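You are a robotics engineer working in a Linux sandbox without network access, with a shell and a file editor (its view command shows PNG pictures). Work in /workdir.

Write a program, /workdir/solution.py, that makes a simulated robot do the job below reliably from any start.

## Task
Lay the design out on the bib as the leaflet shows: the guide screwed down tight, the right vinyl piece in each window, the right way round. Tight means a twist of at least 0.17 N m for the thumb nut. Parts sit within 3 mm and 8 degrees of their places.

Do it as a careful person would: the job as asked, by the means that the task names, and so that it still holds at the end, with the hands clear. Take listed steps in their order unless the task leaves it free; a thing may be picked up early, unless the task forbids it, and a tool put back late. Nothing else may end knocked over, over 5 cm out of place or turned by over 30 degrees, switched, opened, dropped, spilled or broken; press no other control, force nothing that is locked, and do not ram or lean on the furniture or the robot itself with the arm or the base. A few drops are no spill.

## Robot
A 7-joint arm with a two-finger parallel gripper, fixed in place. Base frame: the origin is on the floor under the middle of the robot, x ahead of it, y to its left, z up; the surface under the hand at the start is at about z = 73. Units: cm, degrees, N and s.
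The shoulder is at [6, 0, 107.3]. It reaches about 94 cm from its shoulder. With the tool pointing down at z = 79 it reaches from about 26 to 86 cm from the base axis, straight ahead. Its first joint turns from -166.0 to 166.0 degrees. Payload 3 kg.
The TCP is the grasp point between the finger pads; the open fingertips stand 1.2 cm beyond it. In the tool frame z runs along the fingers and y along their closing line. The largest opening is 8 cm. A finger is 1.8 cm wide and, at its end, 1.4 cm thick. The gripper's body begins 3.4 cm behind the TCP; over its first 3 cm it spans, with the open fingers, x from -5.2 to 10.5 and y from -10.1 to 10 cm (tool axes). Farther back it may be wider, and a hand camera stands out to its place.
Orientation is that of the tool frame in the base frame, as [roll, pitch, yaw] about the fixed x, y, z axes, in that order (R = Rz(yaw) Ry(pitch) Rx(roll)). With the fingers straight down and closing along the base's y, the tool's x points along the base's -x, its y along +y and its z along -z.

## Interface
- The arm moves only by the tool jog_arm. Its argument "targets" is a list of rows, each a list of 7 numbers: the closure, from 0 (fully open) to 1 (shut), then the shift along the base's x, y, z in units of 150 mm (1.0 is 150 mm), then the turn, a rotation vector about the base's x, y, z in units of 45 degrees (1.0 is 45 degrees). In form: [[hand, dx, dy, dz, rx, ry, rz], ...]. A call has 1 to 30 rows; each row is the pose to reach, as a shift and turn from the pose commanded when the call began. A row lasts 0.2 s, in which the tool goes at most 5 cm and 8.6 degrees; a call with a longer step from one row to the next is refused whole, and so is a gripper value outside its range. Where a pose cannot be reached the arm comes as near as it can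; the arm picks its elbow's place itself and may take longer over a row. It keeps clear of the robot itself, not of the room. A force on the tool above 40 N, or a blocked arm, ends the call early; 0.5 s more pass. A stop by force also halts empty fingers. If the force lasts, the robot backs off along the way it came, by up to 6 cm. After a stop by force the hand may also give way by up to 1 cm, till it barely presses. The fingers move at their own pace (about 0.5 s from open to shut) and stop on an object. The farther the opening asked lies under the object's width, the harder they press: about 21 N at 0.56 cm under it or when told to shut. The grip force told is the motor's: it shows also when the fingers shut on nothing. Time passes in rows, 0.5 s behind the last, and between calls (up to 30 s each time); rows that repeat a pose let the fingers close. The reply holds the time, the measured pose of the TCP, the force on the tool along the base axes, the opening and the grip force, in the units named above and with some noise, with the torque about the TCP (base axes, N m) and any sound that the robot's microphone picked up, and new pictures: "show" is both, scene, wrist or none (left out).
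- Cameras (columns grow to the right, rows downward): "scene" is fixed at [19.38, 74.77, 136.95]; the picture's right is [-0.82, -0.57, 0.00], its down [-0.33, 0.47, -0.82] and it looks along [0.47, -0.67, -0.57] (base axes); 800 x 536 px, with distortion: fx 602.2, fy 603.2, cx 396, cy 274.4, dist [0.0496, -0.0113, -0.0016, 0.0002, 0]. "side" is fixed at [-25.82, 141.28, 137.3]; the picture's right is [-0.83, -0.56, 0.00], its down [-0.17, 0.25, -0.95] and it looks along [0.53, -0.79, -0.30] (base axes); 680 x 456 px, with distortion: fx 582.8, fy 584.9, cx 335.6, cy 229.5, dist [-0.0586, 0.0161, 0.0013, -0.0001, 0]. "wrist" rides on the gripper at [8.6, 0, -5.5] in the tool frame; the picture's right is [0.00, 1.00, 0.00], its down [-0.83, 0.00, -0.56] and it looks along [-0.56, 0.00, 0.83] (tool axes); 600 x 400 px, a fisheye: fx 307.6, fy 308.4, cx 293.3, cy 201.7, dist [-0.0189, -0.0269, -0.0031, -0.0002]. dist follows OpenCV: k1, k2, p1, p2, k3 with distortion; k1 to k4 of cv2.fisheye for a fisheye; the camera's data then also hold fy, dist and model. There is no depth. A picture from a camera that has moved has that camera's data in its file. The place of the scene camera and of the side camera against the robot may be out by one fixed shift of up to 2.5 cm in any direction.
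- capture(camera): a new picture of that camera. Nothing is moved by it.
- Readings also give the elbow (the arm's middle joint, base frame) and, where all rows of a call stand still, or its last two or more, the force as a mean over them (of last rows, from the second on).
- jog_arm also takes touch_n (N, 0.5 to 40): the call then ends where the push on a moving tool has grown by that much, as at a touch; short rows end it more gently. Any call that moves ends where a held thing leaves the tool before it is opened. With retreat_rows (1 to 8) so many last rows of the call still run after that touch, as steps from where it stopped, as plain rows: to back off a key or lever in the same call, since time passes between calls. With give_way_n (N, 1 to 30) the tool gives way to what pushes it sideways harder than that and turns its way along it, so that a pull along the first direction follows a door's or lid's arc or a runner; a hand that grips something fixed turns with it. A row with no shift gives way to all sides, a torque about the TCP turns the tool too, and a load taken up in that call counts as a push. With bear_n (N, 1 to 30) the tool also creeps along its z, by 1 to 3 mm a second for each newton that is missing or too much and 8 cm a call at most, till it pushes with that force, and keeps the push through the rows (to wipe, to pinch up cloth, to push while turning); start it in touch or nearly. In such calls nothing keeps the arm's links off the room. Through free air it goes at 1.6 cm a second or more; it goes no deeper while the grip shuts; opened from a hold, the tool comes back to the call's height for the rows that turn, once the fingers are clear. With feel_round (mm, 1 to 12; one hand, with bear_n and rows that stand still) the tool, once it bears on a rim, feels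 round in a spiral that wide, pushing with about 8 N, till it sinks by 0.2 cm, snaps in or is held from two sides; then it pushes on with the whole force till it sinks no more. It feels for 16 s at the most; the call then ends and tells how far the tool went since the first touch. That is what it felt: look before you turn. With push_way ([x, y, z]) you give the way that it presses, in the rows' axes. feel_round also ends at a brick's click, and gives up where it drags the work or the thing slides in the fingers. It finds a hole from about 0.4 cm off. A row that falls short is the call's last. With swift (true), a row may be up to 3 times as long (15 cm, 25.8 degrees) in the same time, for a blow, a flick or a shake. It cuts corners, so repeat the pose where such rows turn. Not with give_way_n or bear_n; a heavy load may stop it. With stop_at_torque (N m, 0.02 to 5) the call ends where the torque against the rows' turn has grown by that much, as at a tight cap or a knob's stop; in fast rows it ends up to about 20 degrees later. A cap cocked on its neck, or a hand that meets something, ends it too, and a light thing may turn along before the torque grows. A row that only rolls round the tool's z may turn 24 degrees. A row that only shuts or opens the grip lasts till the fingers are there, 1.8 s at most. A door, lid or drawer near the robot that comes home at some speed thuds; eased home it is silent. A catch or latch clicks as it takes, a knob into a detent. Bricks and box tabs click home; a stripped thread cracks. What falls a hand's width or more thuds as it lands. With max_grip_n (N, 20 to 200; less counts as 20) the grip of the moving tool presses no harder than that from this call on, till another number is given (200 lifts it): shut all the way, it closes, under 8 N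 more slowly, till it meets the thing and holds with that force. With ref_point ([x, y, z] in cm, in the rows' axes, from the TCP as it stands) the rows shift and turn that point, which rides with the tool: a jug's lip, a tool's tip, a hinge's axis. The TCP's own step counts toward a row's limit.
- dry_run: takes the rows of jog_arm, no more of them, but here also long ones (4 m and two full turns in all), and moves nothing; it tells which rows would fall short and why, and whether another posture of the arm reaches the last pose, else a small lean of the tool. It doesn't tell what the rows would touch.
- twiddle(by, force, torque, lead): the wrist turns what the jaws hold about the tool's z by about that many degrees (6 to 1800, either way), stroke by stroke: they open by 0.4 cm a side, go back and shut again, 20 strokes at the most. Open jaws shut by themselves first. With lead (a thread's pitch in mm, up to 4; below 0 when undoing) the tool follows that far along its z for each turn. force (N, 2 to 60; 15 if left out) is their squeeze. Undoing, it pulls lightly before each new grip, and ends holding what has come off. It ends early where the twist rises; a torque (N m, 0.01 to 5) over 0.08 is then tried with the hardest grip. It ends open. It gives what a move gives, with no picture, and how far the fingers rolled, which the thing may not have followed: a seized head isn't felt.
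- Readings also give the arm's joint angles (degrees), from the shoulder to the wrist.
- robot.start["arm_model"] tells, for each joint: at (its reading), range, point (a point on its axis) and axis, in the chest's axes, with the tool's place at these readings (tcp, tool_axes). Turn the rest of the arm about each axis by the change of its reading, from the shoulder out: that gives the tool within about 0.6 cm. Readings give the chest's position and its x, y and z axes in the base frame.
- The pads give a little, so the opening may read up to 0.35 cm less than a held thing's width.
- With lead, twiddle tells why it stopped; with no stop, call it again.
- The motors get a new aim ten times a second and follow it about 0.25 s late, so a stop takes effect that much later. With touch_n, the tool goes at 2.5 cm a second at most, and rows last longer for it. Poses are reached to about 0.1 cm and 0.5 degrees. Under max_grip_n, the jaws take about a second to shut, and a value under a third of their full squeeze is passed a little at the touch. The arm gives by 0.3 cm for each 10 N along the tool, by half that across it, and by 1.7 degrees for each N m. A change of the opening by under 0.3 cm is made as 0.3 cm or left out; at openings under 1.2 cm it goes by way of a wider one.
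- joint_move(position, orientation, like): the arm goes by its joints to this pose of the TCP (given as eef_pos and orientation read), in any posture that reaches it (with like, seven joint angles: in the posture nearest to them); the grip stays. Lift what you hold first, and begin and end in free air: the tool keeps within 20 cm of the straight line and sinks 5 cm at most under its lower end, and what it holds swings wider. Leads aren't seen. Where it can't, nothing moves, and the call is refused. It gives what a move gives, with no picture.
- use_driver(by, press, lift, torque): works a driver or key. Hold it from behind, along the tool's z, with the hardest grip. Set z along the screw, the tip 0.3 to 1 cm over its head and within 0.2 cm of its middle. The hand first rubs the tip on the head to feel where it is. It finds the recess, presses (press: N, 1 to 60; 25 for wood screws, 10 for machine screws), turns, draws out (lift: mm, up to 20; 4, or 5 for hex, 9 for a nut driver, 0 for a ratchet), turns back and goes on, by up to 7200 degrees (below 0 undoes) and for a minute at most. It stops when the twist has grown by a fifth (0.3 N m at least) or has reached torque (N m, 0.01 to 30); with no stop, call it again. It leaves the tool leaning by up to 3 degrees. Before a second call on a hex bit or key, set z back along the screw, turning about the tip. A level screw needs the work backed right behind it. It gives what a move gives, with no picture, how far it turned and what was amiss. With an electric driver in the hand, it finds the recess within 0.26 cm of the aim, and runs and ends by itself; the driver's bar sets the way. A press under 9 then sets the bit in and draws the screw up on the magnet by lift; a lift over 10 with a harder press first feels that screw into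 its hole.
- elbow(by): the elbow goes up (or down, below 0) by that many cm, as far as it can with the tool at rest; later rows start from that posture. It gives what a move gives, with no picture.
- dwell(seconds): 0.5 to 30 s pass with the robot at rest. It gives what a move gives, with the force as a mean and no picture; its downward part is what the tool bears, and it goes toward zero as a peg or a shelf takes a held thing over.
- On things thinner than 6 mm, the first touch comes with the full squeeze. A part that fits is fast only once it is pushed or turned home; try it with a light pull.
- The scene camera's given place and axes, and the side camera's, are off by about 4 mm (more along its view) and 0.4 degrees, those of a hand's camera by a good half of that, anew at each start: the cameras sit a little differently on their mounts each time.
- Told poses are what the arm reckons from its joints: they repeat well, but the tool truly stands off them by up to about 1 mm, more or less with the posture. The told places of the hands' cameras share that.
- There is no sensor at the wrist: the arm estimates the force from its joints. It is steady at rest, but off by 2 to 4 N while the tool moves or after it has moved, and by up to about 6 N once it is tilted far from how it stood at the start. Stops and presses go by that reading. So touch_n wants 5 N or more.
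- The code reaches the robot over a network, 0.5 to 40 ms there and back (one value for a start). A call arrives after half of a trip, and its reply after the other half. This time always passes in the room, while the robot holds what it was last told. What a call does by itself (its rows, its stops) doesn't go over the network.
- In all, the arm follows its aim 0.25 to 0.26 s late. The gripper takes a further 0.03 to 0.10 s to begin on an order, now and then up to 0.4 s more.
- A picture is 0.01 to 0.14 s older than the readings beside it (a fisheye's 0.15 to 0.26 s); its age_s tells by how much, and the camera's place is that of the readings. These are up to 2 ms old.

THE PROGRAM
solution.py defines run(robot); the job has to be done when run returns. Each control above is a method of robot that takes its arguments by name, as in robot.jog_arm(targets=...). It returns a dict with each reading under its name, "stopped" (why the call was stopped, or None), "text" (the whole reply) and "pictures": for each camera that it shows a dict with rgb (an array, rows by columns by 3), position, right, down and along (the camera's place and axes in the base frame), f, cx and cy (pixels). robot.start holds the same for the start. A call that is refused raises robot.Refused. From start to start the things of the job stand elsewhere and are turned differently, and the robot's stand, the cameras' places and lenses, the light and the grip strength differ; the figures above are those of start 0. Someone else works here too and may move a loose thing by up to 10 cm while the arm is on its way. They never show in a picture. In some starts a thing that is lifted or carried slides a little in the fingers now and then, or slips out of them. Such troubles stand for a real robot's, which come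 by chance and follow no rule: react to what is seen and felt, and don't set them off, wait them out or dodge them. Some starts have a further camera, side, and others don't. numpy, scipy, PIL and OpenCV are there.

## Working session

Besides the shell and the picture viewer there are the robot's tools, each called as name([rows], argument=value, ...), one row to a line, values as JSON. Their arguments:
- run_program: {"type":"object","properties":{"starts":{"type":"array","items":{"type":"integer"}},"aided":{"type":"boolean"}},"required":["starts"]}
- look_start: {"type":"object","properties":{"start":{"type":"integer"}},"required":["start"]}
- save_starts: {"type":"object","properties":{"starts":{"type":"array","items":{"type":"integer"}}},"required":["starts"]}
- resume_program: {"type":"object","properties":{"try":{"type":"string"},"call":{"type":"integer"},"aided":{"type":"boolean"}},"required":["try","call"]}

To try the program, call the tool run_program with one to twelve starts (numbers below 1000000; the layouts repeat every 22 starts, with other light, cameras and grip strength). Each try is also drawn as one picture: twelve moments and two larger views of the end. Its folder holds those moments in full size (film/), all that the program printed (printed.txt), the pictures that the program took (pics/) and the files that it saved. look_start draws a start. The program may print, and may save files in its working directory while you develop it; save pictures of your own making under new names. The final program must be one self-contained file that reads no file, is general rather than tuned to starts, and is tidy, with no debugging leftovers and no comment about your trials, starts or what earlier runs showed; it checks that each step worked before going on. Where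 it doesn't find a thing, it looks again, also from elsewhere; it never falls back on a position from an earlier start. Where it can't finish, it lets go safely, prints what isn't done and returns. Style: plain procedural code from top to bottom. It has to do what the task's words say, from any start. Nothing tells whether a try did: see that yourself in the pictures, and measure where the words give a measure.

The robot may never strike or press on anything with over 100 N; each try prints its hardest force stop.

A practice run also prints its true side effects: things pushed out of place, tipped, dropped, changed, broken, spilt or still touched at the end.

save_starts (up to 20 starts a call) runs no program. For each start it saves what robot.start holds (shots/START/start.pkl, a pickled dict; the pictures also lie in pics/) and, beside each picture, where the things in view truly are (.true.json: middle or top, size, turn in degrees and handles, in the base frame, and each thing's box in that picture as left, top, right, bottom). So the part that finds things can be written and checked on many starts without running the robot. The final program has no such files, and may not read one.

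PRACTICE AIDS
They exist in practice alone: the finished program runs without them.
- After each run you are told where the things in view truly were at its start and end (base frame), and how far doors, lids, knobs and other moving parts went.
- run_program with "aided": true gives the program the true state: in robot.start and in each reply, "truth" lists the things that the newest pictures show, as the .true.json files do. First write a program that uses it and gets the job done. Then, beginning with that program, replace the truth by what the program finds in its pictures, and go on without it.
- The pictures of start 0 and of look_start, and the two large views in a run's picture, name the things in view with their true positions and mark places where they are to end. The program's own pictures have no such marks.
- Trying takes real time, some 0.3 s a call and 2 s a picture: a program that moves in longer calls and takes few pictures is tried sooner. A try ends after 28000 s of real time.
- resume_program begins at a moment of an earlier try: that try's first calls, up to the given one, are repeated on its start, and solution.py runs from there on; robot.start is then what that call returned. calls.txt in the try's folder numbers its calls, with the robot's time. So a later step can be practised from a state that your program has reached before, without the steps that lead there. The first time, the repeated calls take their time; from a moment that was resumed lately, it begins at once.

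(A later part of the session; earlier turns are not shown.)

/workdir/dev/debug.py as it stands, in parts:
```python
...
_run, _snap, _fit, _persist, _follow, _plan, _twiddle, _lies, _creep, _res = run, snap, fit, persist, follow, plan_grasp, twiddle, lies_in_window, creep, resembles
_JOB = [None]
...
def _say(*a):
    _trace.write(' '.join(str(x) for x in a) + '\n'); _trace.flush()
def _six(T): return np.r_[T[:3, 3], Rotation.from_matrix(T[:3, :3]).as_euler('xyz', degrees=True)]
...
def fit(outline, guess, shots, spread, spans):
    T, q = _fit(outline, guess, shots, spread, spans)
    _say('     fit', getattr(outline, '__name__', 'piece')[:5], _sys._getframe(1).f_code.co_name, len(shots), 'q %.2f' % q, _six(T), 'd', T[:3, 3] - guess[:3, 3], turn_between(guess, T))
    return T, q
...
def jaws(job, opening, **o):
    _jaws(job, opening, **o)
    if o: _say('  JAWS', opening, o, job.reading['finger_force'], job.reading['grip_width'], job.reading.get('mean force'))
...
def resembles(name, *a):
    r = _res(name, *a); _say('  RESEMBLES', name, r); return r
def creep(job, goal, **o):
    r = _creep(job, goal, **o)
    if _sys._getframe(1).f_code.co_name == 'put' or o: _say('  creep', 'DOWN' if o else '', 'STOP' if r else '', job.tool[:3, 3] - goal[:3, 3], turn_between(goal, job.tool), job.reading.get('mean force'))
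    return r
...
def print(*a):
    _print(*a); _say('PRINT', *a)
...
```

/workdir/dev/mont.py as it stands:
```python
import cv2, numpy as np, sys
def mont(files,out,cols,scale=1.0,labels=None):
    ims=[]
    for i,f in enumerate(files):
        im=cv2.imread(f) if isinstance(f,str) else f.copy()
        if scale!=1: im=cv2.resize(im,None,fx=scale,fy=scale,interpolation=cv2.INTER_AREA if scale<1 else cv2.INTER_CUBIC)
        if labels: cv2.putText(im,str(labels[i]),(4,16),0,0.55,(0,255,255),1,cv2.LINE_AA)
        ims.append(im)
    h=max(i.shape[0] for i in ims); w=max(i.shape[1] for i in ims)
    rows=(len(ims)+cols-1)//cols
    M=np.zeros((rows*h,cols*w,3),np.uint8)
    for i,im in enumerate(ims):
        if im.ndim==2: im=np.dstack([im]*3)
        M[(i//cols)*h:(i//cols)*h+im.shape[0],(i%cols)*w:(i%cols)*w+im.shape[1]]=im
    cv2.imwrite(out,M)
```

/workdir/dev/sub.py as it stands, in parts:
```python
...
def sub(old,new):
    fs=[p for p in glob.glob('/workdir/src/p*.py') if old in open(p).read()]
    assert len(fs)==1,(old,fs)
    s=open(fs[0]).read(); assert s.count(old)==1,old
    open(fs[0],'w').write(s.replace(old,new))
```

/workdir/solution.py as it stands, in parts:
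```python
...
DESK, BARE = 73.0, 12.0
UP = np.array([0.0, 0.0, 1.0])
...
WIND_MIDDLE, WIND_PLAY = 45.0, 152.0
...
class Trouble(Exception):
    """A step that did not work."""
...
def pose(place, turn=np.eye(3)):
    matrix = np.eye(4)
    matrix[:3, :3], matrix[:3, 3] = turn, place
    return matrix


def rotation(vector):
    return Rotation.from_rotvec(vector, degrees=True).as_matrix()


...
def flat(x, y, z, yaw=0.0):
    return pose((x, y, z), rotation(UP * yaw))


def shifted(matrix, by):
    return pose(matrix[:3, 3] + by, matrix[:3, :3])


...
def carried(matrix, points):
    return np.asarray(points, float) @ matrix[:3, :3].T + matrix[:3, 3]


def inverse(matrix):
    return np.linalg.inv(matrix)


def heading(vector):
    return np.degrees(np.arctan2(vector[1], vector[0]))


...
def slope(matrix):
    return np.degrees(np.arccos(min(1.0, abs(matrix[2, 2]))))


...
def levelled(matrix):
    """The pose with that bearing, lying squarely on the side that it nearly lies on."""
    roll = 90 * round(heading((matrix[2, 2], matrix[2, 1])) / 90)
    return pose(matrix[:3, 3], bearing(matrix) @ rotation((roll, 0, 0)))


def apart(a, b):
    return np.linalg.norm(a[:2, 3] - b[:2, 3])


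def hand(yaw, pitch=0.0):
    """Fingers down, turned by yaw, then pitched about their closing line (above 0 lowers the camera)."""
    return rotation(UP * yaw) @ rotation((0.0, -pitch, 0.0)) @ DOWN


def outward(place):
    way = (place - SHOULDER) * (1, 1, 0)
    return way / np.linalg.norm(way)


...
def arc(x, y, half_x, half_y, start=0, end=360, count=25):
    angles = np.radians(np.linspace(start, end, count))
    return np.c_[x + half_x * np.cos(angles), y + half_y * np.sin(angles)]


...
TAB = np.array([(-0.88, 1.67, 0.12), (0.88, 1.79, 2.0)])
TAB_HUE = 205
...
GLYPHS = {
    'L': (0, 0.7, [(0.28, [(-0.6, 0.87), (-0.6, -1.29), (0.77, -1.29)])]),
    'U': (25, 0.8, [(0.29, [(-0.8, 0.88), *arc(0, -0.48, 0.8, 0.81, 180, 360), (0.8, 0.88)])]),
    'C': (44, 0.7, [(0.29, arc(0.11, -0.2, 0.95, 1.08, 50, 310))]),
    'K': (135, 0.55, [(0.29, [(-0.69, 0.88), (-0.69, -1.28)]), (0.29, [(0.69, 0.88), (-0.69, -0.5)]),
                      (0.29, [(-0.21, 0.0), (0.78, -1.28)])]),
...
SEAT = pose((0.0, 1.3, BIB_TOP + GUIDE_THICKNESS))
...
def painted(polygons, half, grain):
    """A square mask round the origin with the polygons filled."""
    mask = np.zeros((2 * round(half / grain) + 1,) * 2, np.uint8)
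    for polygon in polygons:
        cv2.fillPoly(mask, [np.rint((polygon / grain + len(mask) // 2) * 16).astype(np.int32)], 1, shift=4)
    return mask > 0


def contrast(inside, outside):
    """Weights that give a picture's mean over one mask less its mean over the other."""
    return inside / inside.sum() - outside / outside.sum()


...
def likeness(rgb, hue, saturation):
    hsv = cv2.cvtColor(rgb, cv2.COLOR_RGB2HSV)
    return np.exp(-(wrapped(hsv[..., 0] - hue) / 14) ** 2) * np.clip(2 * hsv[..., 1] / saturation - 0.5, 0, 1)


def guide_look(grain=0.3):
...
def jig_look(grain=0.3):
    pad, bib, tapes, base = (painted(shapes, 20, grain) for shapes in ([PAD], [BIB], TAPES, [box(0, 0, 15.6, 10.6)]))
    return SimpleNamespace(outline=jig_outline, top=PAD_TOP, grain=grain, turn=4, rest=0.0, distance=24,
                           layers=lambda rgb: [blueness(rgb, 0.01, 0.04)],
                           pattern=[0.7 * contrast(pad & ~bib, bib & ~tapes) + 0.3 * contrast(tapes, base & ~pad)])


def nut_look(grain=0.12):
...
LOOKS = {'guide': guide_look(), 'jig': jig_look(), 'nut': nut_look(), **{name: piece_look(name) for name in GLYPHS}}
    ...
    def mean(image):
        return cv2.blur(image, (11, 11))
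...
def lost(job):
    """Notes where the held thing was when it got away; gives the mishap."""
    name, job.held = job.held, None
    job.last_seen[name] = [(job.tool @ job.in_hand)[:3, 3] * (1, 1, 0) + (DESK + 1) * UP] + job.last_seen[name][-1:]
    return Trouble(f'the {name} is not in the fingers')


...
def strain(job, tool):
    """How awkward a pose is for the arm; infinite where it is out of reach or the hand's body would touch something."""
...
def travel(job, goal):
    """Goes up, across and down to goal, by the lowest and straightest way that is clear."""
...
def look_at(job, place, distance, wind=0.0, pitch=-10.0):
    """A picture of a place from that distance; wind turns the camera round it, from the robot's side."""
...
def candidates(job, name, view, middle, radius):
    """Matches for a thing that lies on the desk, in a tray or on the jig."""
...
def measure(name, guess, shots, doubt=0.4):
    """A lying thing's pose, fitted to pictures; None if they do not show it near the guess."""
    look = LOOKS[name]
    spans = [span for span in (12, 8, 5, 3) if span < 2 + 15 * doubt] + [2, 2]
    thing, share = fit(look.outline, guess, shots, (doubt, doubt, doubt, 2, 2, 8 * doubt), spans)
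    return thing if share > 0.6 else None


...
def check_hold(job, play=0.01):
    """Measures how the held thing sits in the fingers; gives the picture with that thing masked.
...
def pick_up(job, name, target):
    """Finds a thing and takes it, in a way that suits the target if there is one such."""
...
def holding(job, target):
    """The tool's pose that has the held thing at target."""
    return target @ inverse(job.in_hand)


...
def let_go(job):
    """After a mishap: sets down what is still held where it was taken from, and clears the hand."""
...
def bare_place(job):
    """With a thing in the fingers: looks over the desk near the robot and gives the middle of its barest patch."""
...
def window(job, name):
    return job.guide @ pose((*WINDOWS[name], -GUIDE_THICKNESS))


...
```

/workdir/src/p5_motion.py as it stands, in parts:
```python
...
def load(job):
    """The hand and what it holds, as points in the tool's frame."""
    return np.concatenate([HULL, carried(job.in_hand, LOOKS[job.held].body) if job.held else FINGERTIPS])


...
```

View /workdir/dev/a.png

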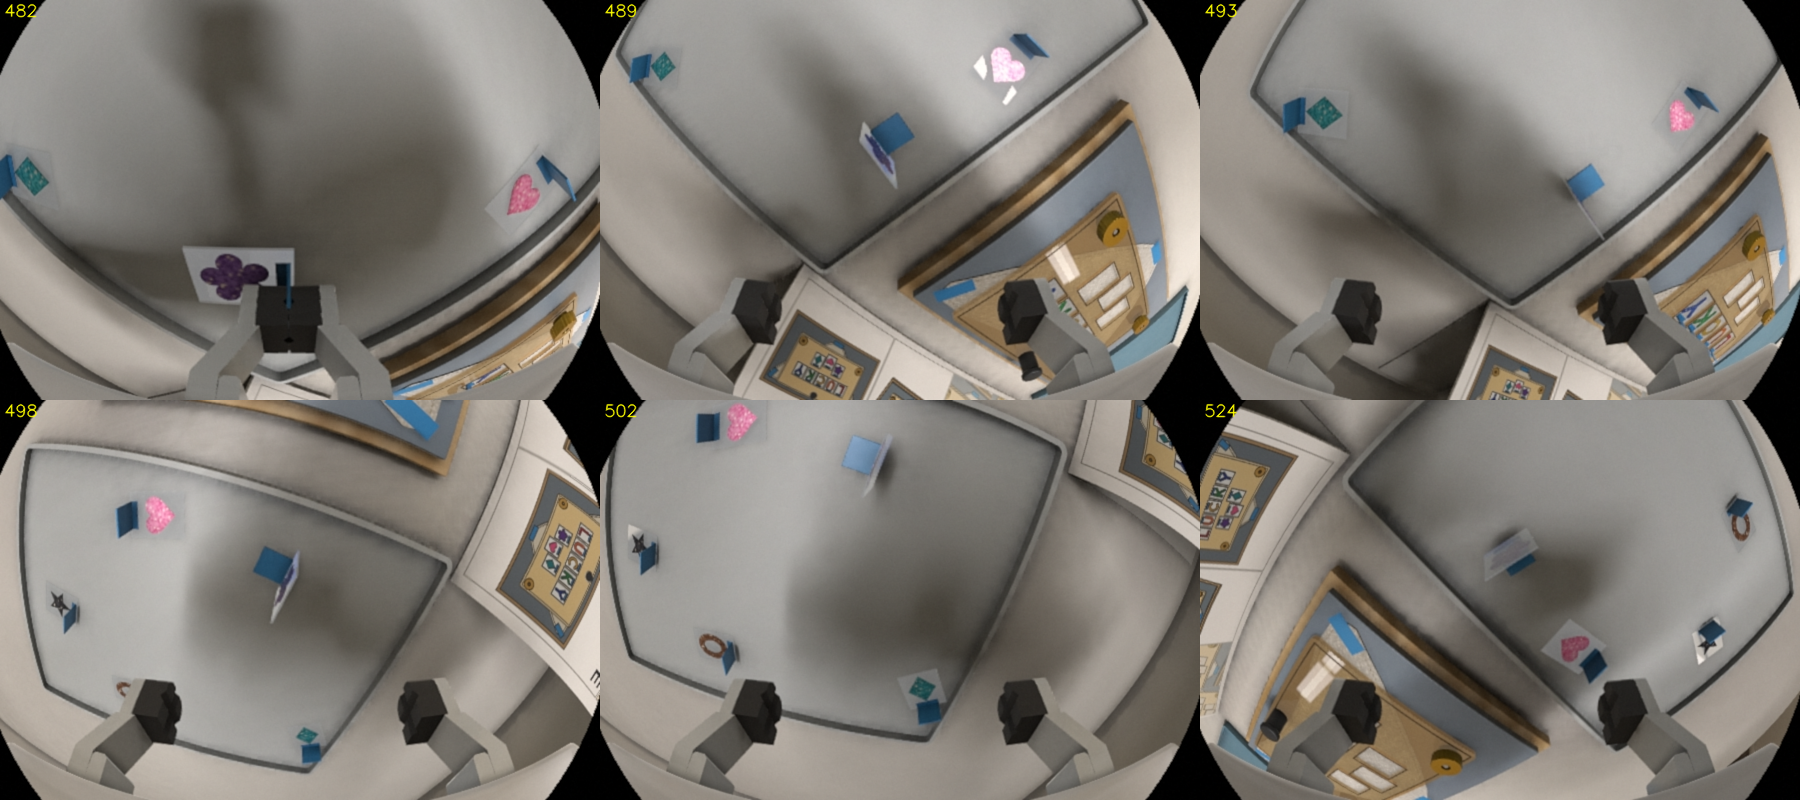

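```bash
cd /workdir && python - <<'E'
import sys,pickle,cv2; sys.path.insert(0,'dev')
from mont import mont
items=[(4410,60),(4410,119),(4412,131),(4413,131),(4414,56),(4414,111),(4413,62),(4414,114),(4413,65)]
ims=[]
for s,k in items:
    L=pickle.load(open(f'runs/068_start{s}/log.pkl','rb')); ims.append(L[k]['pic']['rgb'][...,::-1])
mont(ims,'dev/a.png',3,1,items)
E
```

```text
(no output)
```

View /workdir/dev/a.png

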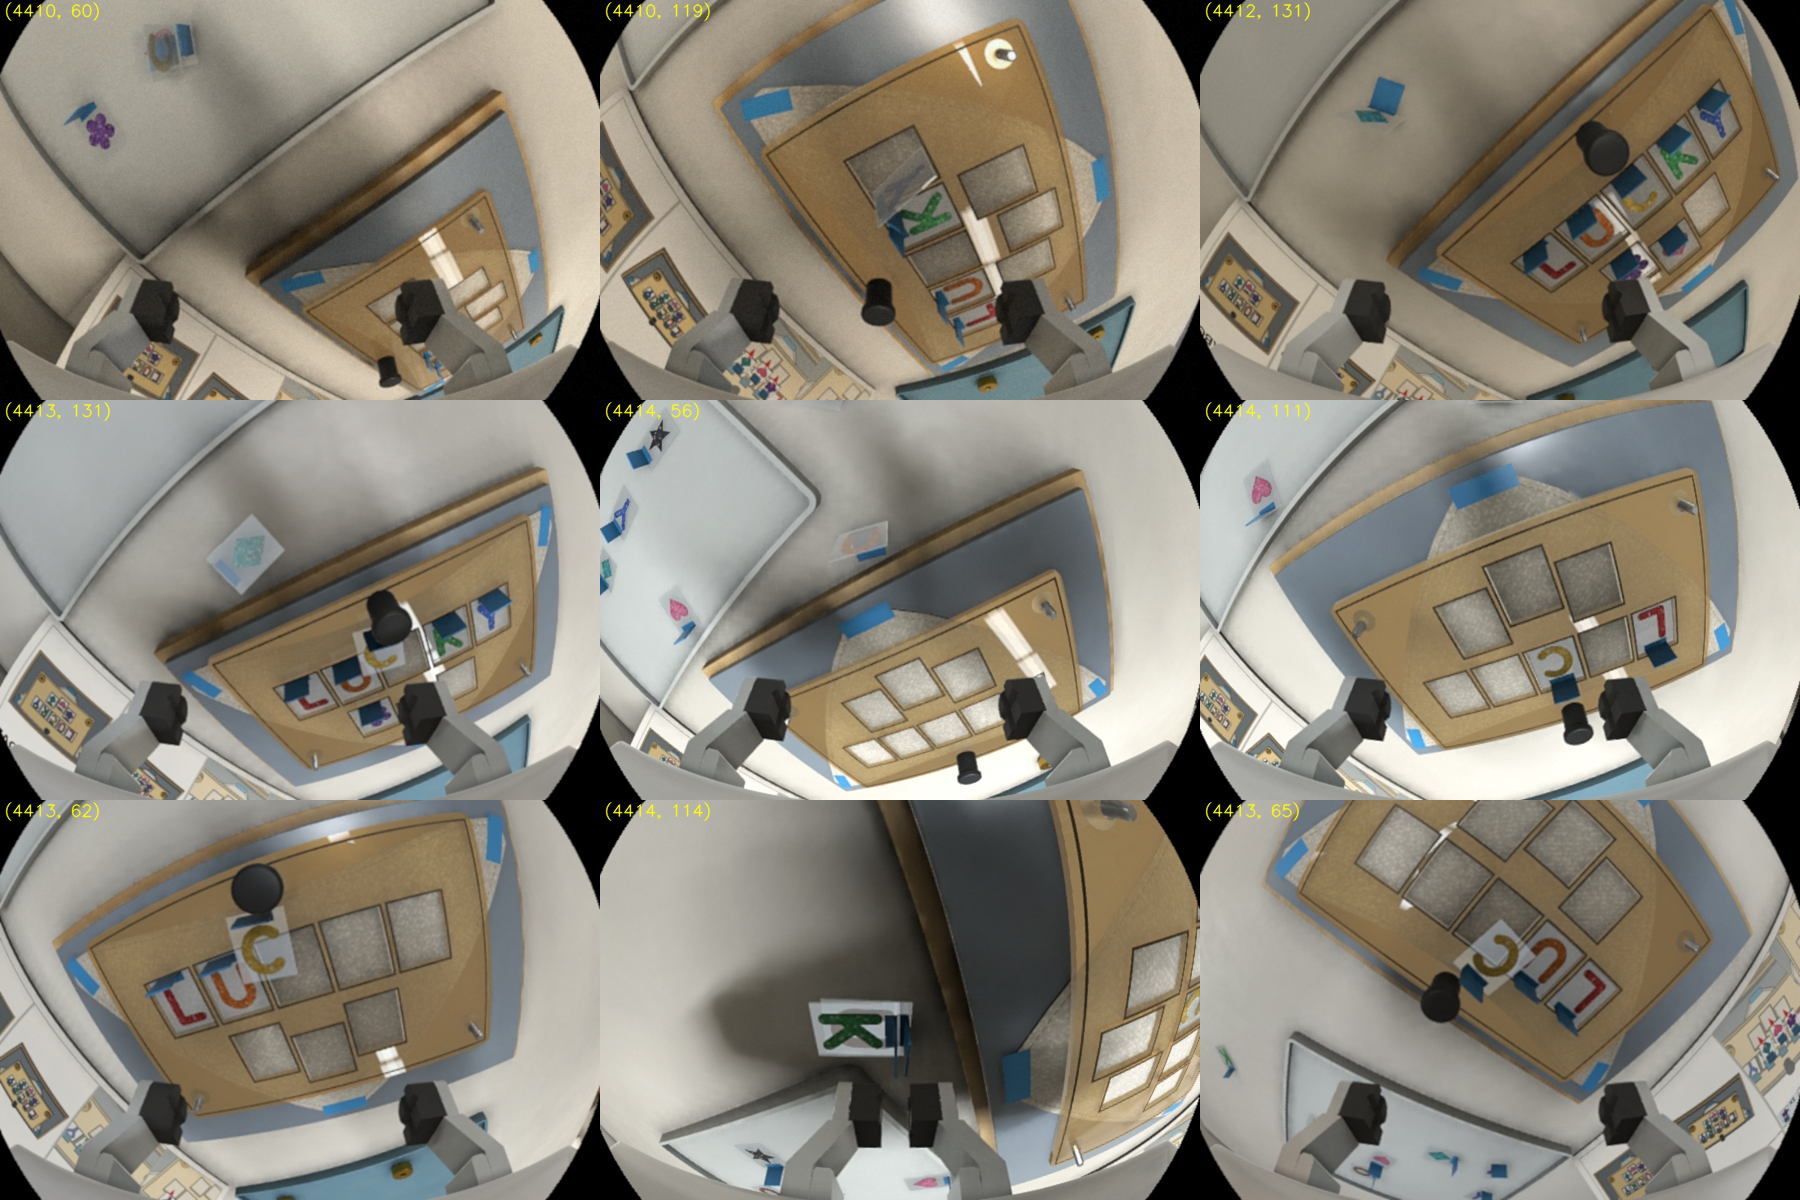

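```bash
cd /workdir && python - <<'E'
import sys,pickle,cv2,numpy as np; sys.path.insert(0,'dev')
from mont import mont
import solution as S
ims=[];labs=[]
for s,k0,k1 in [(4410,119,155),(4412,131,170),(4414,56,92)]:
    L=pickle.load(open(f'runs/068_start{s}/log.pkl','rb'))
    ks=[k for k in range(k0,min(k1,len(L))) if 'survey' not in L[k]['tag'] and 'find' in L[k]['tag']]
    print(s,ks)
    for k in ks[:8]:
        ims.append(L[k]['pic']['rgb'][:340,60:540,::-1]); labs.append((s,k))
mont(ims,'dev/a.png',4,0.95,labs)
E
grep -n "STAGED DROP" runs/068_start4410/trace.txt runs/068_start4412/trace.txt runs/068_start4414/trace.txt | cut -c1-140; grep -E "^#(119) " runs/068_start4410/trace.txt; grep -E "^#(131) " runs/068_start4412/trace.txt;  grep -E "^#(56) " runs/068_start4414/trace.txt
```

```text
4410 [119, 120, 121, 122, 123, 124, 125, 126, 135, 136, 137, 138, 147, 148]
4412 [131, 132, 133, 134, 143, 144, 145, 154, 155, 156]
4414 [56, 57, 58, 59, 60, 61, 70, 71, 80, 81, 82, 91]
runs/068_start4410/trace.txt:105:  STAGED DROP L [ 71.24   1.53  78.71   0.11   0.36 176.95]
runs/068_start4410/trace.txt:175:  STAGED DROP U [  50.63   -4.47   78.74    0.11   -0.14 -100.3 ]
runs/068_start4410/trace.txt:273:  STAGED DROP C [ 72.34 -15.12  78.74   0.08   0.02 -84.35]
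runs/068_start4410/trace.txt:511:  STAGED DROP K [  64.9     3.25   78.73    0.3     0.27 -142.64]
runs/068_start4410/trace.txt:582:  STAGED DROP Y [ 71.6    4.08  78.76   0.     0.   -88.29]
runs/068_start4410/trace.txt:781:  STAGED DROP flower [ 67.19  12.22  78.76  -0.01  -0.01 -96.21]
runs/068_start4410/trace.txt:883:  STAGED DROP diamond [  68.5    -8.69   78.71    0.2     0.14 -131.5 ]
runs/068_start4412/trace.txt:107:  STAGED DROP L [ 74.67 -14.6   78.76  -0.18  -0.04 124.51]
runs/068_start4412/trace.txt:195:  STAGED DROP U [  61.62  -18.83   79.74    0.31    0.05 -102.73]
runs/068_start4412/trace.txt:304:  STAGED DROP C [ 65.13 -11.09  79.73   0.21   0.03 157.24]
runs/068_start4412/trace.txt:374:  STAGED DROP K [  54.73   -3.41   78.76    0.      0.   -172.53]
runs/068_start4412/trace.txt:444:  STAGED DROP Y [ 58.4  -21.51  78.76   0.01  -0.22  83.9 ]
runs/068_start4412/trace.txt:514:  STAGED DROP flower [  70.69  -13.02   78.7    -1.22   12.33 -136.26]
runs/068_start4412/trace.txt:584:  STAGED DROP heart [  65.51  -17.57   79.73    0.28    0.16 -118.06]
runs/068_start4412/trace.txt:701:  STAGED DROP diamond [ 71.43 -13.34  79.75  -0.03   0.16 125.69]
runs/068_start4414/trace.txt:108:  STAGED DROP L [ 64.35  -7.51  78.85  -0.02  -0.19 -31.96]
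runs/068_start4414/trace.txt:235:  STAGED DROP U [ 52.29 -15.48  78.8    0.06  -0.15  -2.54]
runs/068_start4414/trace.txt:391:  STAGED DROP C [ 65.08 -10.67  78.8    0.02  -0.11  14.55]
runs/068_start4414/trace.txt:471:  STAGED DROP K [56.34 -9.25 78.81 -0.07 -0.16  9.75]
runs/068_start4414/trace.txt:599:  STAGED DROP Y [ 66.13  -9.23  78.81  -0.08   0.05 -42.17]
runs/068_start4414/trace.txt:670:  STAGED DROP flower [ 74.62 -24.67  79.31  -1.94  -8.35  63.93]
runs/068_start4414/trace.txt:741:  STAGED DROP heart [ 59.68  -4.88  78.81   0.02   0.01 -13.16]
runs/068_start4414/trace.txt:811:  STAGED DROP diamond [ 67.99 -16.43  78.8    0.33   0.03 -52.91]
#119 call 448 lay_piece>pick_up>find>look_at [  72.53    5.2    84.7   179.5    -4.9  -116.1 ] w 8.0 q3 0.7
#131 call 534 lay_piece>pick_up>find>look_at [  69.04   -8.19   84.52 -179.8    -4.9  -128.8 ] w 7.99 q3 1.4
#56 call 221 lay_piece>pick_up>find>look_at [  54.39   -8.61   84.24 -179.9    -4.9  -131.8 ] w 7.97 q3 -4.9
```

View /workdir/dev/a.png

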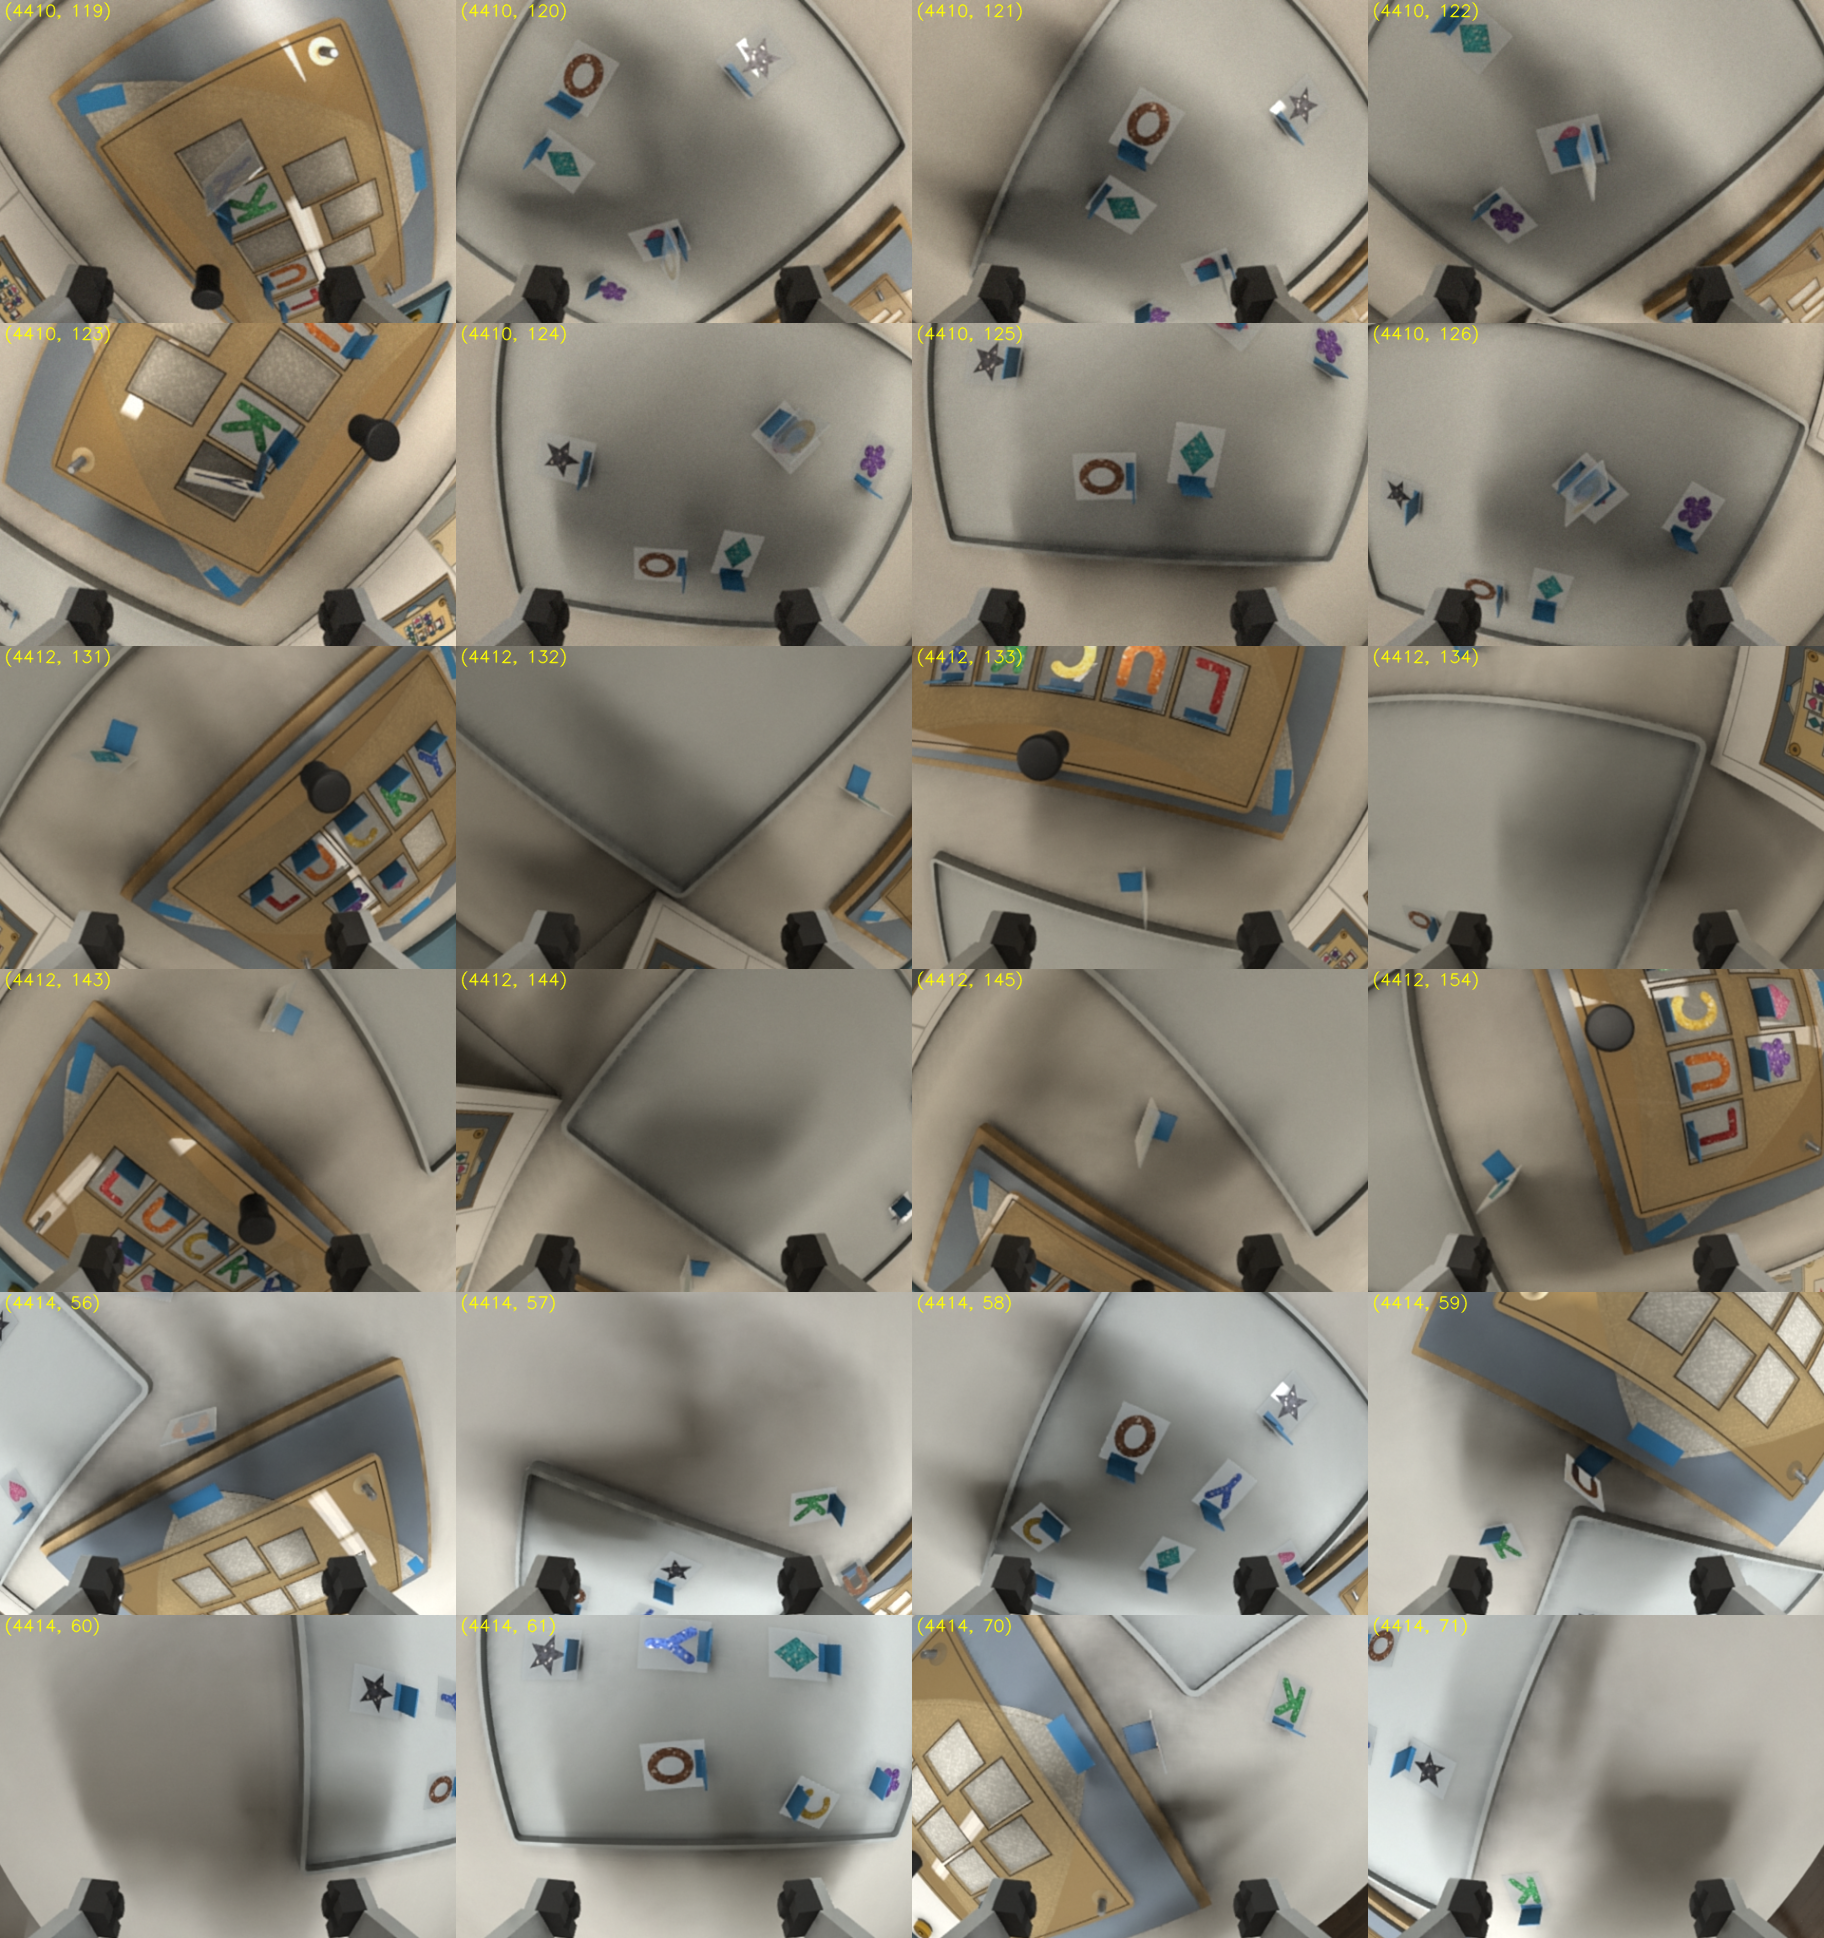

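```bash
cd /workdir && cat dev/sub.py && python - <<'E'
import sys; sys.path.insert(0,'dev')
from sub import sub
sub('''    """A step that did not work."""

''','''    """A step that did not work."""


class Missing(Trouble):
    """A search that did not find its thing."""

''')
sub('''# Per piece: hue, saturation''','''# The ways it can stand with its film upright, on its tab or on a side edge, against the ground under the tab.
EDGE_LIES = [flat(0, 0, height, yaw) @ pose((0, 0, 0), rotation((roll, 0, 0))) @ flat(0, 0, 0, spin) @ pose(-TAB.mean(0))
             for height, roll, spin in ((0.1, -93, 0), (1.1, -107, 90), (1.1, -107, -90)) for yaw in range(0, 360, 30)]
# Per piece: hue, saturation''')
sub('''def piece_look(name, grain=0.12):''','''def tab_look(grain=0.12):
    tab, near, ground = (painted([arc(0, 0, radius, radius)], 2.2, grain) for radius in (0.7, 1.5, 2.1))
    return SimpleNamespace(top=0.2, grain=grain, turn=360, rest=0.0, layers=lambda rgb: [likeness(rgb, TAB_HUE, 0.6)],
                           pattern=[contrast(tab, ground & ~near)])


def piece_look(name, grain=0.12):''')
sub('''LOOKS = {'guide': guide_look(), 'jig': jig_look(), 'nut': nut_look(), **{name: piece_look(name) for name in GLYPHS}}''',
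'''LOOKS = {'guide': guide_look(), 'jig': jig_look(), 'nut': nut_look(), 'tab': tab_look(),
         **{name: piece_look(name) for name in GLYPHS}}''')
sub('''    raise Trouble(f'the {name} is nowhere to be seen')
''','''    raise Missing(f'the {name} is nowhere to be seen')


def find_on_edge(job, name):
    """Looks from all round at where a piece was last; gives its pose if it stands there with its film upright."""
    for place in job.last_seen.get(name, [])[:1]:
        shots = [look_at(job, place, 18, wind + 15 * job.attempt, 8) for wind in (-120, -30, 60, 150)]
        found, tabs = [match for view, _ in shots for match in candidates(job, 'tab', view, place, 8)], []
        for _, tab in sorted(found, key=lambda match: -match[0]):
            if all(apart(tab, old) > 1 for old in tabs):
                tabs.append(tab)
                piece, share = max((fit(LOOKS[name].outline, tab @ lie, shots, (0.7, 0.7, 0.7, 6, 6, 15),
                                        (12, 8, 5, 3, 2, 2)) for lie in EDGE_LIES), key=lambda trial: trial[1])
                if share > 0.45 and any(resembles(name, piece, shot) for shot in shots):
                    return piece
    raise Missing(f'the {name} is nowhere to be seen')
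''')
sub('''    """With a thing in the fingers: looks over the desk near the robot and gives the middle of its barest patch."""
    middle = np.array([38, job.jig[1, 3] + 10, DESK])
    look_at(job, middle, 36, pitch=0)
    shot = check_hold(job)
''','''    """Looks over the desk near the robot and gives the middle of its barest patch."""
    middle = np.array([38, job.jig[1, 3] + 10, DESK])
    shot = look_at(job, middle, 36, pitch=0)
    if job.held:
        shot = check_hold(job)
''')
sub('''def turn_over(job):''','''def lay_flat(job, name):
    """Takes a fallen piece that stands on edge by its film, sets it down on bare desk and tips it over flat."""
    place, piece = bare_place(job), find_on_edge(job, name)
    tips = piece[:3, 3] + 0.6 * UP - 0.9 * piece[2, 2] * piece[:3, 2]
    grasps = [pose(tips, hand(heading(piece[:3, 2]) + turn, pitch)) @ pose(-1.2 * UP)
              for turn, pitch in product((90, 270), range(-30, 31, 10))]
    grasp = min(grasps, key=lambda grasp: strain(job, grasp) + slope(grasp) / 5)
    if strain(job, grasp) == np.inf:
        raise Trouble(f'the {name} is out of reach')
    jaws(job, 1.8)
    travel(job, shifted(grasp, UP * 3.5))
    if creep(job, grasp, touch_n=7):
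        raise Trouble(f'the fingers met something beside the {name}')
    jaws(job, 0)
    job.held, job.source, job.in_hand = name, job.tool, inverse(job.tool) @ piece
    if job.reading['grip_width'] < 0.02:
        raise lost(job)
    turn = heading(outward(place)) + WIND_MIDDLE - heading(-grasp[:3, 0])
    target = pose(place, rotation(UP * turn) @ piece[:3, :3])
    target = shifted(target, UP * (DESK + 0.2 - carried(target, LOOKS[name].body)[:, 2].min()))
    travel(job, shifted(holding(job, target), UP * 2))
    creep(job, holding(job, target), touch_n=6)
    job.held, job.last_seen[name] = None, [place]
    jaws(job, 1.2)
    creep(job, shifted(job.aim, (-3, -3, 0) * target[:3, 2]))
    creep(job, shifted(job.aim, UP * 2.5))


def turn_over(job):''')
sub('''    job.laid.discard(name)
    pick_up(job, name, window(job, name))
''','''    job.laid.discard(name)
    try:
        pick_up(job, name, window(job, name))
    except Missing:
        lay_flat(job, name)
        pick_up(job, name, window(job, name))
''')
E
cat > dev/edge1.py <<'E'


# ================================================================ development only: resume at a fallen piece
def seat_guide(job):
    jig, shot = find(job, 'jig')
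    job.jig = levelled(jig)
    job.guide = levelled(measure('guide', job.jig @ SEAT, [look_at(job, (job.jig @ SEAT)[:3, 3], 20)]))
def fasten(job, hole): pass
def review(job): pass
_lay, _foe, _find = lay_piece, find_on_edge, find
def find(job, name):
    if name == _CASE[0] and not _CASE[2]:
        _CASE[2] = True; raise Missing('skipped')
    return _find(job, name)
def find_on_edge(job, name):
    import time; t = time.process_time()
    try: p = _foe(job, name)
    finally: _say('  EDGE time', time.process_time() - t)
    _say('  EDGE', _six(p)); return p
def persist(job, step, *a):
    _JOB[0] = job
    if step is lay_piece:
        if a[0] != _CASE[0]: return
        job.last_seen[a[0]] = [np.array(_CASE[1])]
        for job.attempt in (1, 2, 3):
            try:
                let_go(job); return step(job, *a)
            except Trouble as t:
                print('Mishap', t)
                if 'nowhere' in str(t): _CASE[2] = False
        return
    return _persist(job, step, *a)
E
cat > dev/edge.sh <<'E'
#!/bin/sh
cd /workdir
cat src/p[1-6]_*.py dev/debug.py dev/edge1.py > solution.py
echo "_CASE = ['$1', ($2, $3, 74.0), False]" >> solution.py
python -c "import solution"
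E
chmod +x dev/edge.sh; dev/edge.sh flower 77 -15; grep -E "^#60 " runs/068_start4410/trace.txt
```

```text
import glob
def sub(old,new):
    fs=[p for p in glob.glob('/workdir/src/p*.py') if old in open(p).read()]
    assert len(fs)==1,(old,fs)
    s=open(fs[0]).read(); assert s.count(old)==1,old
    open(fs[0],'w').write(s.replace(old,new))
#60 call 231 lay_piece>pick_up>find>look_at [  72.34   -8.32   84.67 -180.     -5.   -128.3 ] w 8.0 q3 -18.8
```

resume_program(try="070_start6601", call=488)

```text
start 6601: the program ran to its end; ended at 1494 s after 141 calls; force stops 0; side effects: none; picture: runs/071_start6601/film.png
truly, at the start (base frame, cm): pressing jig middle [70.9, 9.8, 75.0], turned -87.0 degrees; vinyl letter middle [42.1, -11.8, 74.0], turned -77.0 degrees; vinyl letter middle [49.7, -10.4, 74.0], turned -177.0 degrees; vinyl heart motif middle [67.4, -13.6, 74.5], turned 103.0 degrees; vinyl letter middle [75.7, -13.4, 74.5], turned 13.0 degrees; vinyl letter middle [75.2, -33.1, 74.5], turned -45.0 degrees; vinyl diamond motif middle [83.2, -29.7, 74.5], turned -148.0 degrees; vinyl letter middle [72.0, -21.5, 74.5], turned 155.0 degrees; vinyl flower motif middle [78.2, -19.9, 74.5], turned 47.0 degrees; placement guide middle [69.7, 46.4, 75.0], turned 178.0 degrees; thumb nut middle [61.0, 32.8, 74.2], turned 138.0 degrees; thumb nut middle [74.2, 33.9, 74.2], turned 88.0 degrees
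truly, at the end (base frame, cm): pressing jig middle [70.8, 9.8, 75.0], turned -87.0 degrees; vinyl letter middle [74.2, 6.3, 76.4], turned -87.0 degrees; vinyl letter middle [73.9, 13.5, 76.4], turned -87.0 degrees; vinyl heart motif middle [67.4, -13.6, 74.5], turned 103.0 degrees; vinyl letter middle [74.5, 2.8, 76.4], turned -87.0 degrees; vinyl letter middle [73.7, 17.1, 76.4], turned -87.0 degrees; vinyl diamond motif middle [83.2, -29.7, 74.5], turned -148.0 degrees; vinyl letter middle [74.1, 9.9, 76.4], turned -87.0 degrees; vinyl flower motif middle [75.2, -14.6, 75.3], turned 83.0 degrees; placement guide middle [72.3, 9.8, 76.9], turned -87.0 degrees; thumb nut middle [66.9, -0.7, 76.5], turned 76.0 degrees; thumb nut middle [65.8, 19.7, 76.5], turned 76.0 degrees; vinyl star motif middle [59.2, -23.0, 74.5], turned -98.0 degrees; transfer tray middle [70.0, -23.0, 73.6], turned -90.0 degrees
Mishap: the guide is no longer where it was.
Mishap: the guide is no longer where it was.
Mishap: the guide is no longer where it was.
Mishap: the guide is no longer where it was.
Mishap: the guide is no longer where it was.
Mishap: the guide is no longer where it was.
Mishap: the guide is no longer where it was.
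Mishap: the guide is no longer where it was.
Stopped, as it went wrong eight times. Not done: checking the camera, the guide, nut 1, nut 2, the L, the U, the C, the K, the Y, the flower, the heart, the diamond, the last look
```

```bash
cd /workdir && grep -v "^  POSTURE" runs/071_start6601/trace.txt | cut -c1-150 | sed -n 8,50p; tail -1 solution.py
```

```text
#7 call 29 get_bearings>survey [ 61.98 -33.03 100.03 179.8  -10.1  180.  ] w 8.0 q3 -25.9
#8 call 36 calibrate>find>find>look_at [  74.48    8.4    87.87 -179.9   -10.   -173.2 ] w 8.0 q3 8.0
#9 call 40 calibrate>find>find>look_at [  73.05    8.42   87.94 -179.9    -4.8  -113.2 ] w 8.0 q3 18.2
#10 call 44 calibrate>find>find>survey [  41.98  -20.97   99.97 -179.6   -14.9  -159.9 ] w 8.0 q3 3.0
#11 call 46 calibrate>find>find>survey [  41.95    6.96   99.96 -179.8   -15.   -159.9 ] w 8.0 q3 23.6
#12 call 48 calibrate>find>find>survey [  41.97   35.02  100.01 -179.8   -15.   -159.9 ] w 8.0 q3 41.0
#13 call 54 calibrate>find>find>survey [  41.97   62.01   99.95  179.7   -14.9  -160.2 ] w 8.0 q3 1.7
#14 call 56 calibrate>find>find>survey [  56.35   55.81   99.98  179.8    -9.9  -160.  ] w 8.0 q3 -0.9
#15 call 58 calibrate>find>find>survey [  61.97   35.     99.98  179.8    -9.9  -160.  ] w 8.0 q3 -7.5
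#16 call 60 calibrate>find>find>survey [  61.93    7.05  100.    179.8    -9.9  -160.  ] w 8.0 q3 -15.4
#17 call 62 calibrate>find>find>survey [  61.93  -20.97   99.93  179.8    -9.9  -160.  ] w 8.0 q3 -27.8
#18 call 69 calibrate>find>find>look_at [ 73.41   9.06  87.9  180.    -4.9  127.6 ] w 8.0 q3 -0.8
     fit guide likeliest_lie 1 q 0.27 [ 72.56   9.13  74.53  -5.36  -3.49 -92.02] d [0.29 0.55 0.83] [-3.1   5.59  3.81]
     fit guide measure 1 q 0.93 [ 71.73   9.9   75.98  -0.26  -0.18 -87.11] d [-0.83  0.77  1.45] [ 3.35 -5.08  5.08]
#19 call 72 calibrate>look_at [ 72.04   8.37  84.79 179.9   -0.1   98.6 ] w 8.0 q3 -7.9
PRINT Mishap: the guide is no longer where it was.
#20 call 77 calibrate>find>find>look_at [  71.77   10.13   90.16 -180.     -5.   -111.4 ] w 8.0 q3 14.9
#21 call 80 calibrate>find>find>look_at [  71.98    9.76   90.17 -179.8    -5.    128.4 ] w 8.0 q3 -2.3
     fit guide likeliest_lie 1 q 0.93 [ 71.69   9.91  75.98  -0.34  -0.07 -87.05] d [-0.34  1.21  2.28] [-0.07  0.34  4.95]
     fit guide measure 1 q 0.93 [ 71.69   9.91  75.98  -0.34  -0.07 -87.05] d [-0.  0.  0.] [ 0.  0. -0.]
#22 call 83 calibrate>look_at [ 72.     8.31  84.78 180.    -0.1   98.5 ] w 8.0 q3 -7.2
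PRINT Mishap: the guide is no longer where it was.
#23 call 88 calibrate>find>find>look_at [ 71.9    9.79  90.16 179.9   -4.8  128.6 ] w 8.0 q3 -0.7
     fit guide likeliest_lie 1 q 0.93 [ 71.7    9.9   76.    -0.38  -0.16 -87.01] d [-0.59  1.19  2.3 ] [-0.16  0.38  4.98]
     fit guide measure 1 q 0.93 [ 71.7    9.9   76.    -0.38  -0.16 -87.01] d [0. 0. 0.] [ 0.    0.01 -0.  ]
#24 call 91 calibrate>look_at [ 72.07   8.27  84.77 179.9   -0.1   98.4 ] w 8.0 q3 -7.6
PRINT Mishap: the guide is no longer where it was.
#25 call 97 calibrate>find>find>look_at [ 70.32  10.36  90.1  179.8   -9.9  -21.5 ] w 8.0 q3 29.6
     fit guide likeliest_lie 1 q 0.96 [ 72.52  10.06  75.99   0.15   0.27 -87.07] d [0.82 0.46 2.29] [ 0.27 -0.15  4.93]
     fit guide measure 1 q 0.96 [ 72.52  10.06  75.99   0.15   0.27 -87.07] d [ 0. -0.  0.] [-0. -0.  0.]
#26 call 103 calibrate>look_at [  72.82    8.45   84.82 -179.8     0.1    98.4 ] w 8.0 q3 -14.8
     fit guide likeliest_lie 1 q 0.26 [ 72.88   7.34  73.38   6.6    0.13 -87.09] d [ 0.06 -0.02 -0.32] [ 0.41 -6.59  0.9 ]
     fit guide measure 1 q 0.30 [ 72.85   7.66  73.38   6.86  -0.04 -87.16] d [-0.03  0.32 -0.  ] [-0.15 -0.27 -0.07]
PRINT Mishap: the guide is no longer where it was.
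#27 call 108 calibrate>find>find>look_at [  73.92   10.38   90.21  179.8    -9.9  -171.2 ] w 8.0 q3 0.5
     fit guide likeliest_lie 1 q 0.93 [ 71.93   9.53  76.01   0.06  -0.21 -86.5 ] d [-0.59  0.67  2.31] [-0.21 -0.06  5.5 ]
     fit guide measure 1 q 0.93 [ 71.93   9.53  76.01   0.06  -0.21 -86.5 ] d [-0.  0.  0.] [-0.  0. -0.]
#28 call 111 calibrate>look_at [  72.24    7.98   84.81 -179.9     0.     98.  ] w 8.0 q3 -14.3
PRINT Mishap: the guide is no longer where it was.
#29 call 116 calibrate>find>find>look_at [  71.93    9.76   90.26 -179.8    -4.9  -111.9 ] w 8.0 q3 7.1
     fit guide likeliest_lie 1 q 0.94 [ 72.35   9.49  75.99   0.36  -0.07 -87.07] d [-0.78 -0.04  2.29] [-0.05 -0.36  0.93]
     fit guide measure 1 q 0.94 [ 72.35   9.49  75.99   0.36  -0.07 -87.07] d [-0. -0.  0.] [-0. -0. -0.]
#30 call 119 calibrate>look_at [ 72.67   7.88  84.82 179.9    0.2   98.  ] w 8.0 q3 -15.4
_CASE = ['flower', (77, -15, 74.0), False]
```

```bash
cd /workdir && cat >> dev/edge1.py <<'E'
_calibrate = calibrate
def calibrate(job):
    job.jig = levelled(find(job, 'jig')[0])
    _calibrate(job)
E
dev/edge.sh flower 77 -15
```

```text
(no output)
```

resume_program(try="070_start6601", call=488)

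```text
start 6601: the program ran to its end; ended at 1485 s after 131 calls; force stops 0; side effects: none; picture: runs/072_start6601/film.png
truly, at the start (base frame, cm): pressing jig middle [70.9, 9.8, 75.0], turned -87.0 degrees; vinyl letter middle [42.1, -11.8, 74.0], turned -77.0 degrees; vinyl letter middle [49.7, -10.4, 74.0], turned -177.0 degrees; vinyl heart motif middle [67.4, -13.6, 74.5], turned 103.0 degrees; vinyl letter middle [75.7, -13.4, 74.5], turned 13.0 degrees; vinyl letter middle [75.2, -33.1, 74.5], turned -45.0 degrees; vinyl diamond motif middle [83.2, -29.7, 74.5], turned -148.0 degrees; vinyl letter middle [72.0, -21.5, 74.5], turned 155.0 degrees; vinyl flower motif middle [78.2, -19.9, 74.5], turned 47.0 degrees; placement guide middle [69.7, 46.4, 75.0], turned 178.0 degrees; thumb nut middle [61.0, 32.8, 74.2], turned 138.0 degrees; thumb nut middle [74.2, 33.9, 74.2], turned 88.0 degrees
truly, at the end (base frame, cm): pressing jig middle [70.8, 9.8, 75.0], turned -87.0 degrees; vinyl letter middle [74.2, 6.3, 76.4], turned -87.0 degrees; vinyl letter middle [73.9, 13.5, 76.4], turned -87.0 degrees; vinyl heart motif middle [67.4, -13.6, 74.5], turned 103.0 degrees; vinyl letter middle [74.5, 2.8, 76.4], turned -87.0 degrees; vinyl letter middle [73.7, 17.1, 76.4], turned -87.0 degrees; vinyl diamond motif middle [83.2, -29.7, 74.5], turned -148.0 degrees; vinyl letter middle [74.1, 9.9, 76.4], turned -87.0 degrees; vinyl flower motif middle [75.2, -14.6, 75.3], turned 83.0 degrees; placement guide middle [72.3, 9.8, 76.9], turned -87.0 degrees; thumb nut middle [66.9, -0.7, 76.5], turned 76.0 degrees; thumb nut middle [65.8, 19.7, 76.5], turned 76.0 degrees; vinyl star motif middle [59.2, -23.0, 74.5], turned -98.0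 degrees; transfer tray middle [70.0, -23.0, 73.6], turned -90.0 degrees; vinyl ring motif middle [66.4, -30.2, 74.5], turned -85.0 degrees
Mishap the flower is nowhere to be seen
Mishap the flower is nowhere to be seen
Mishap the flower is nowhere to be seen
Done.
```

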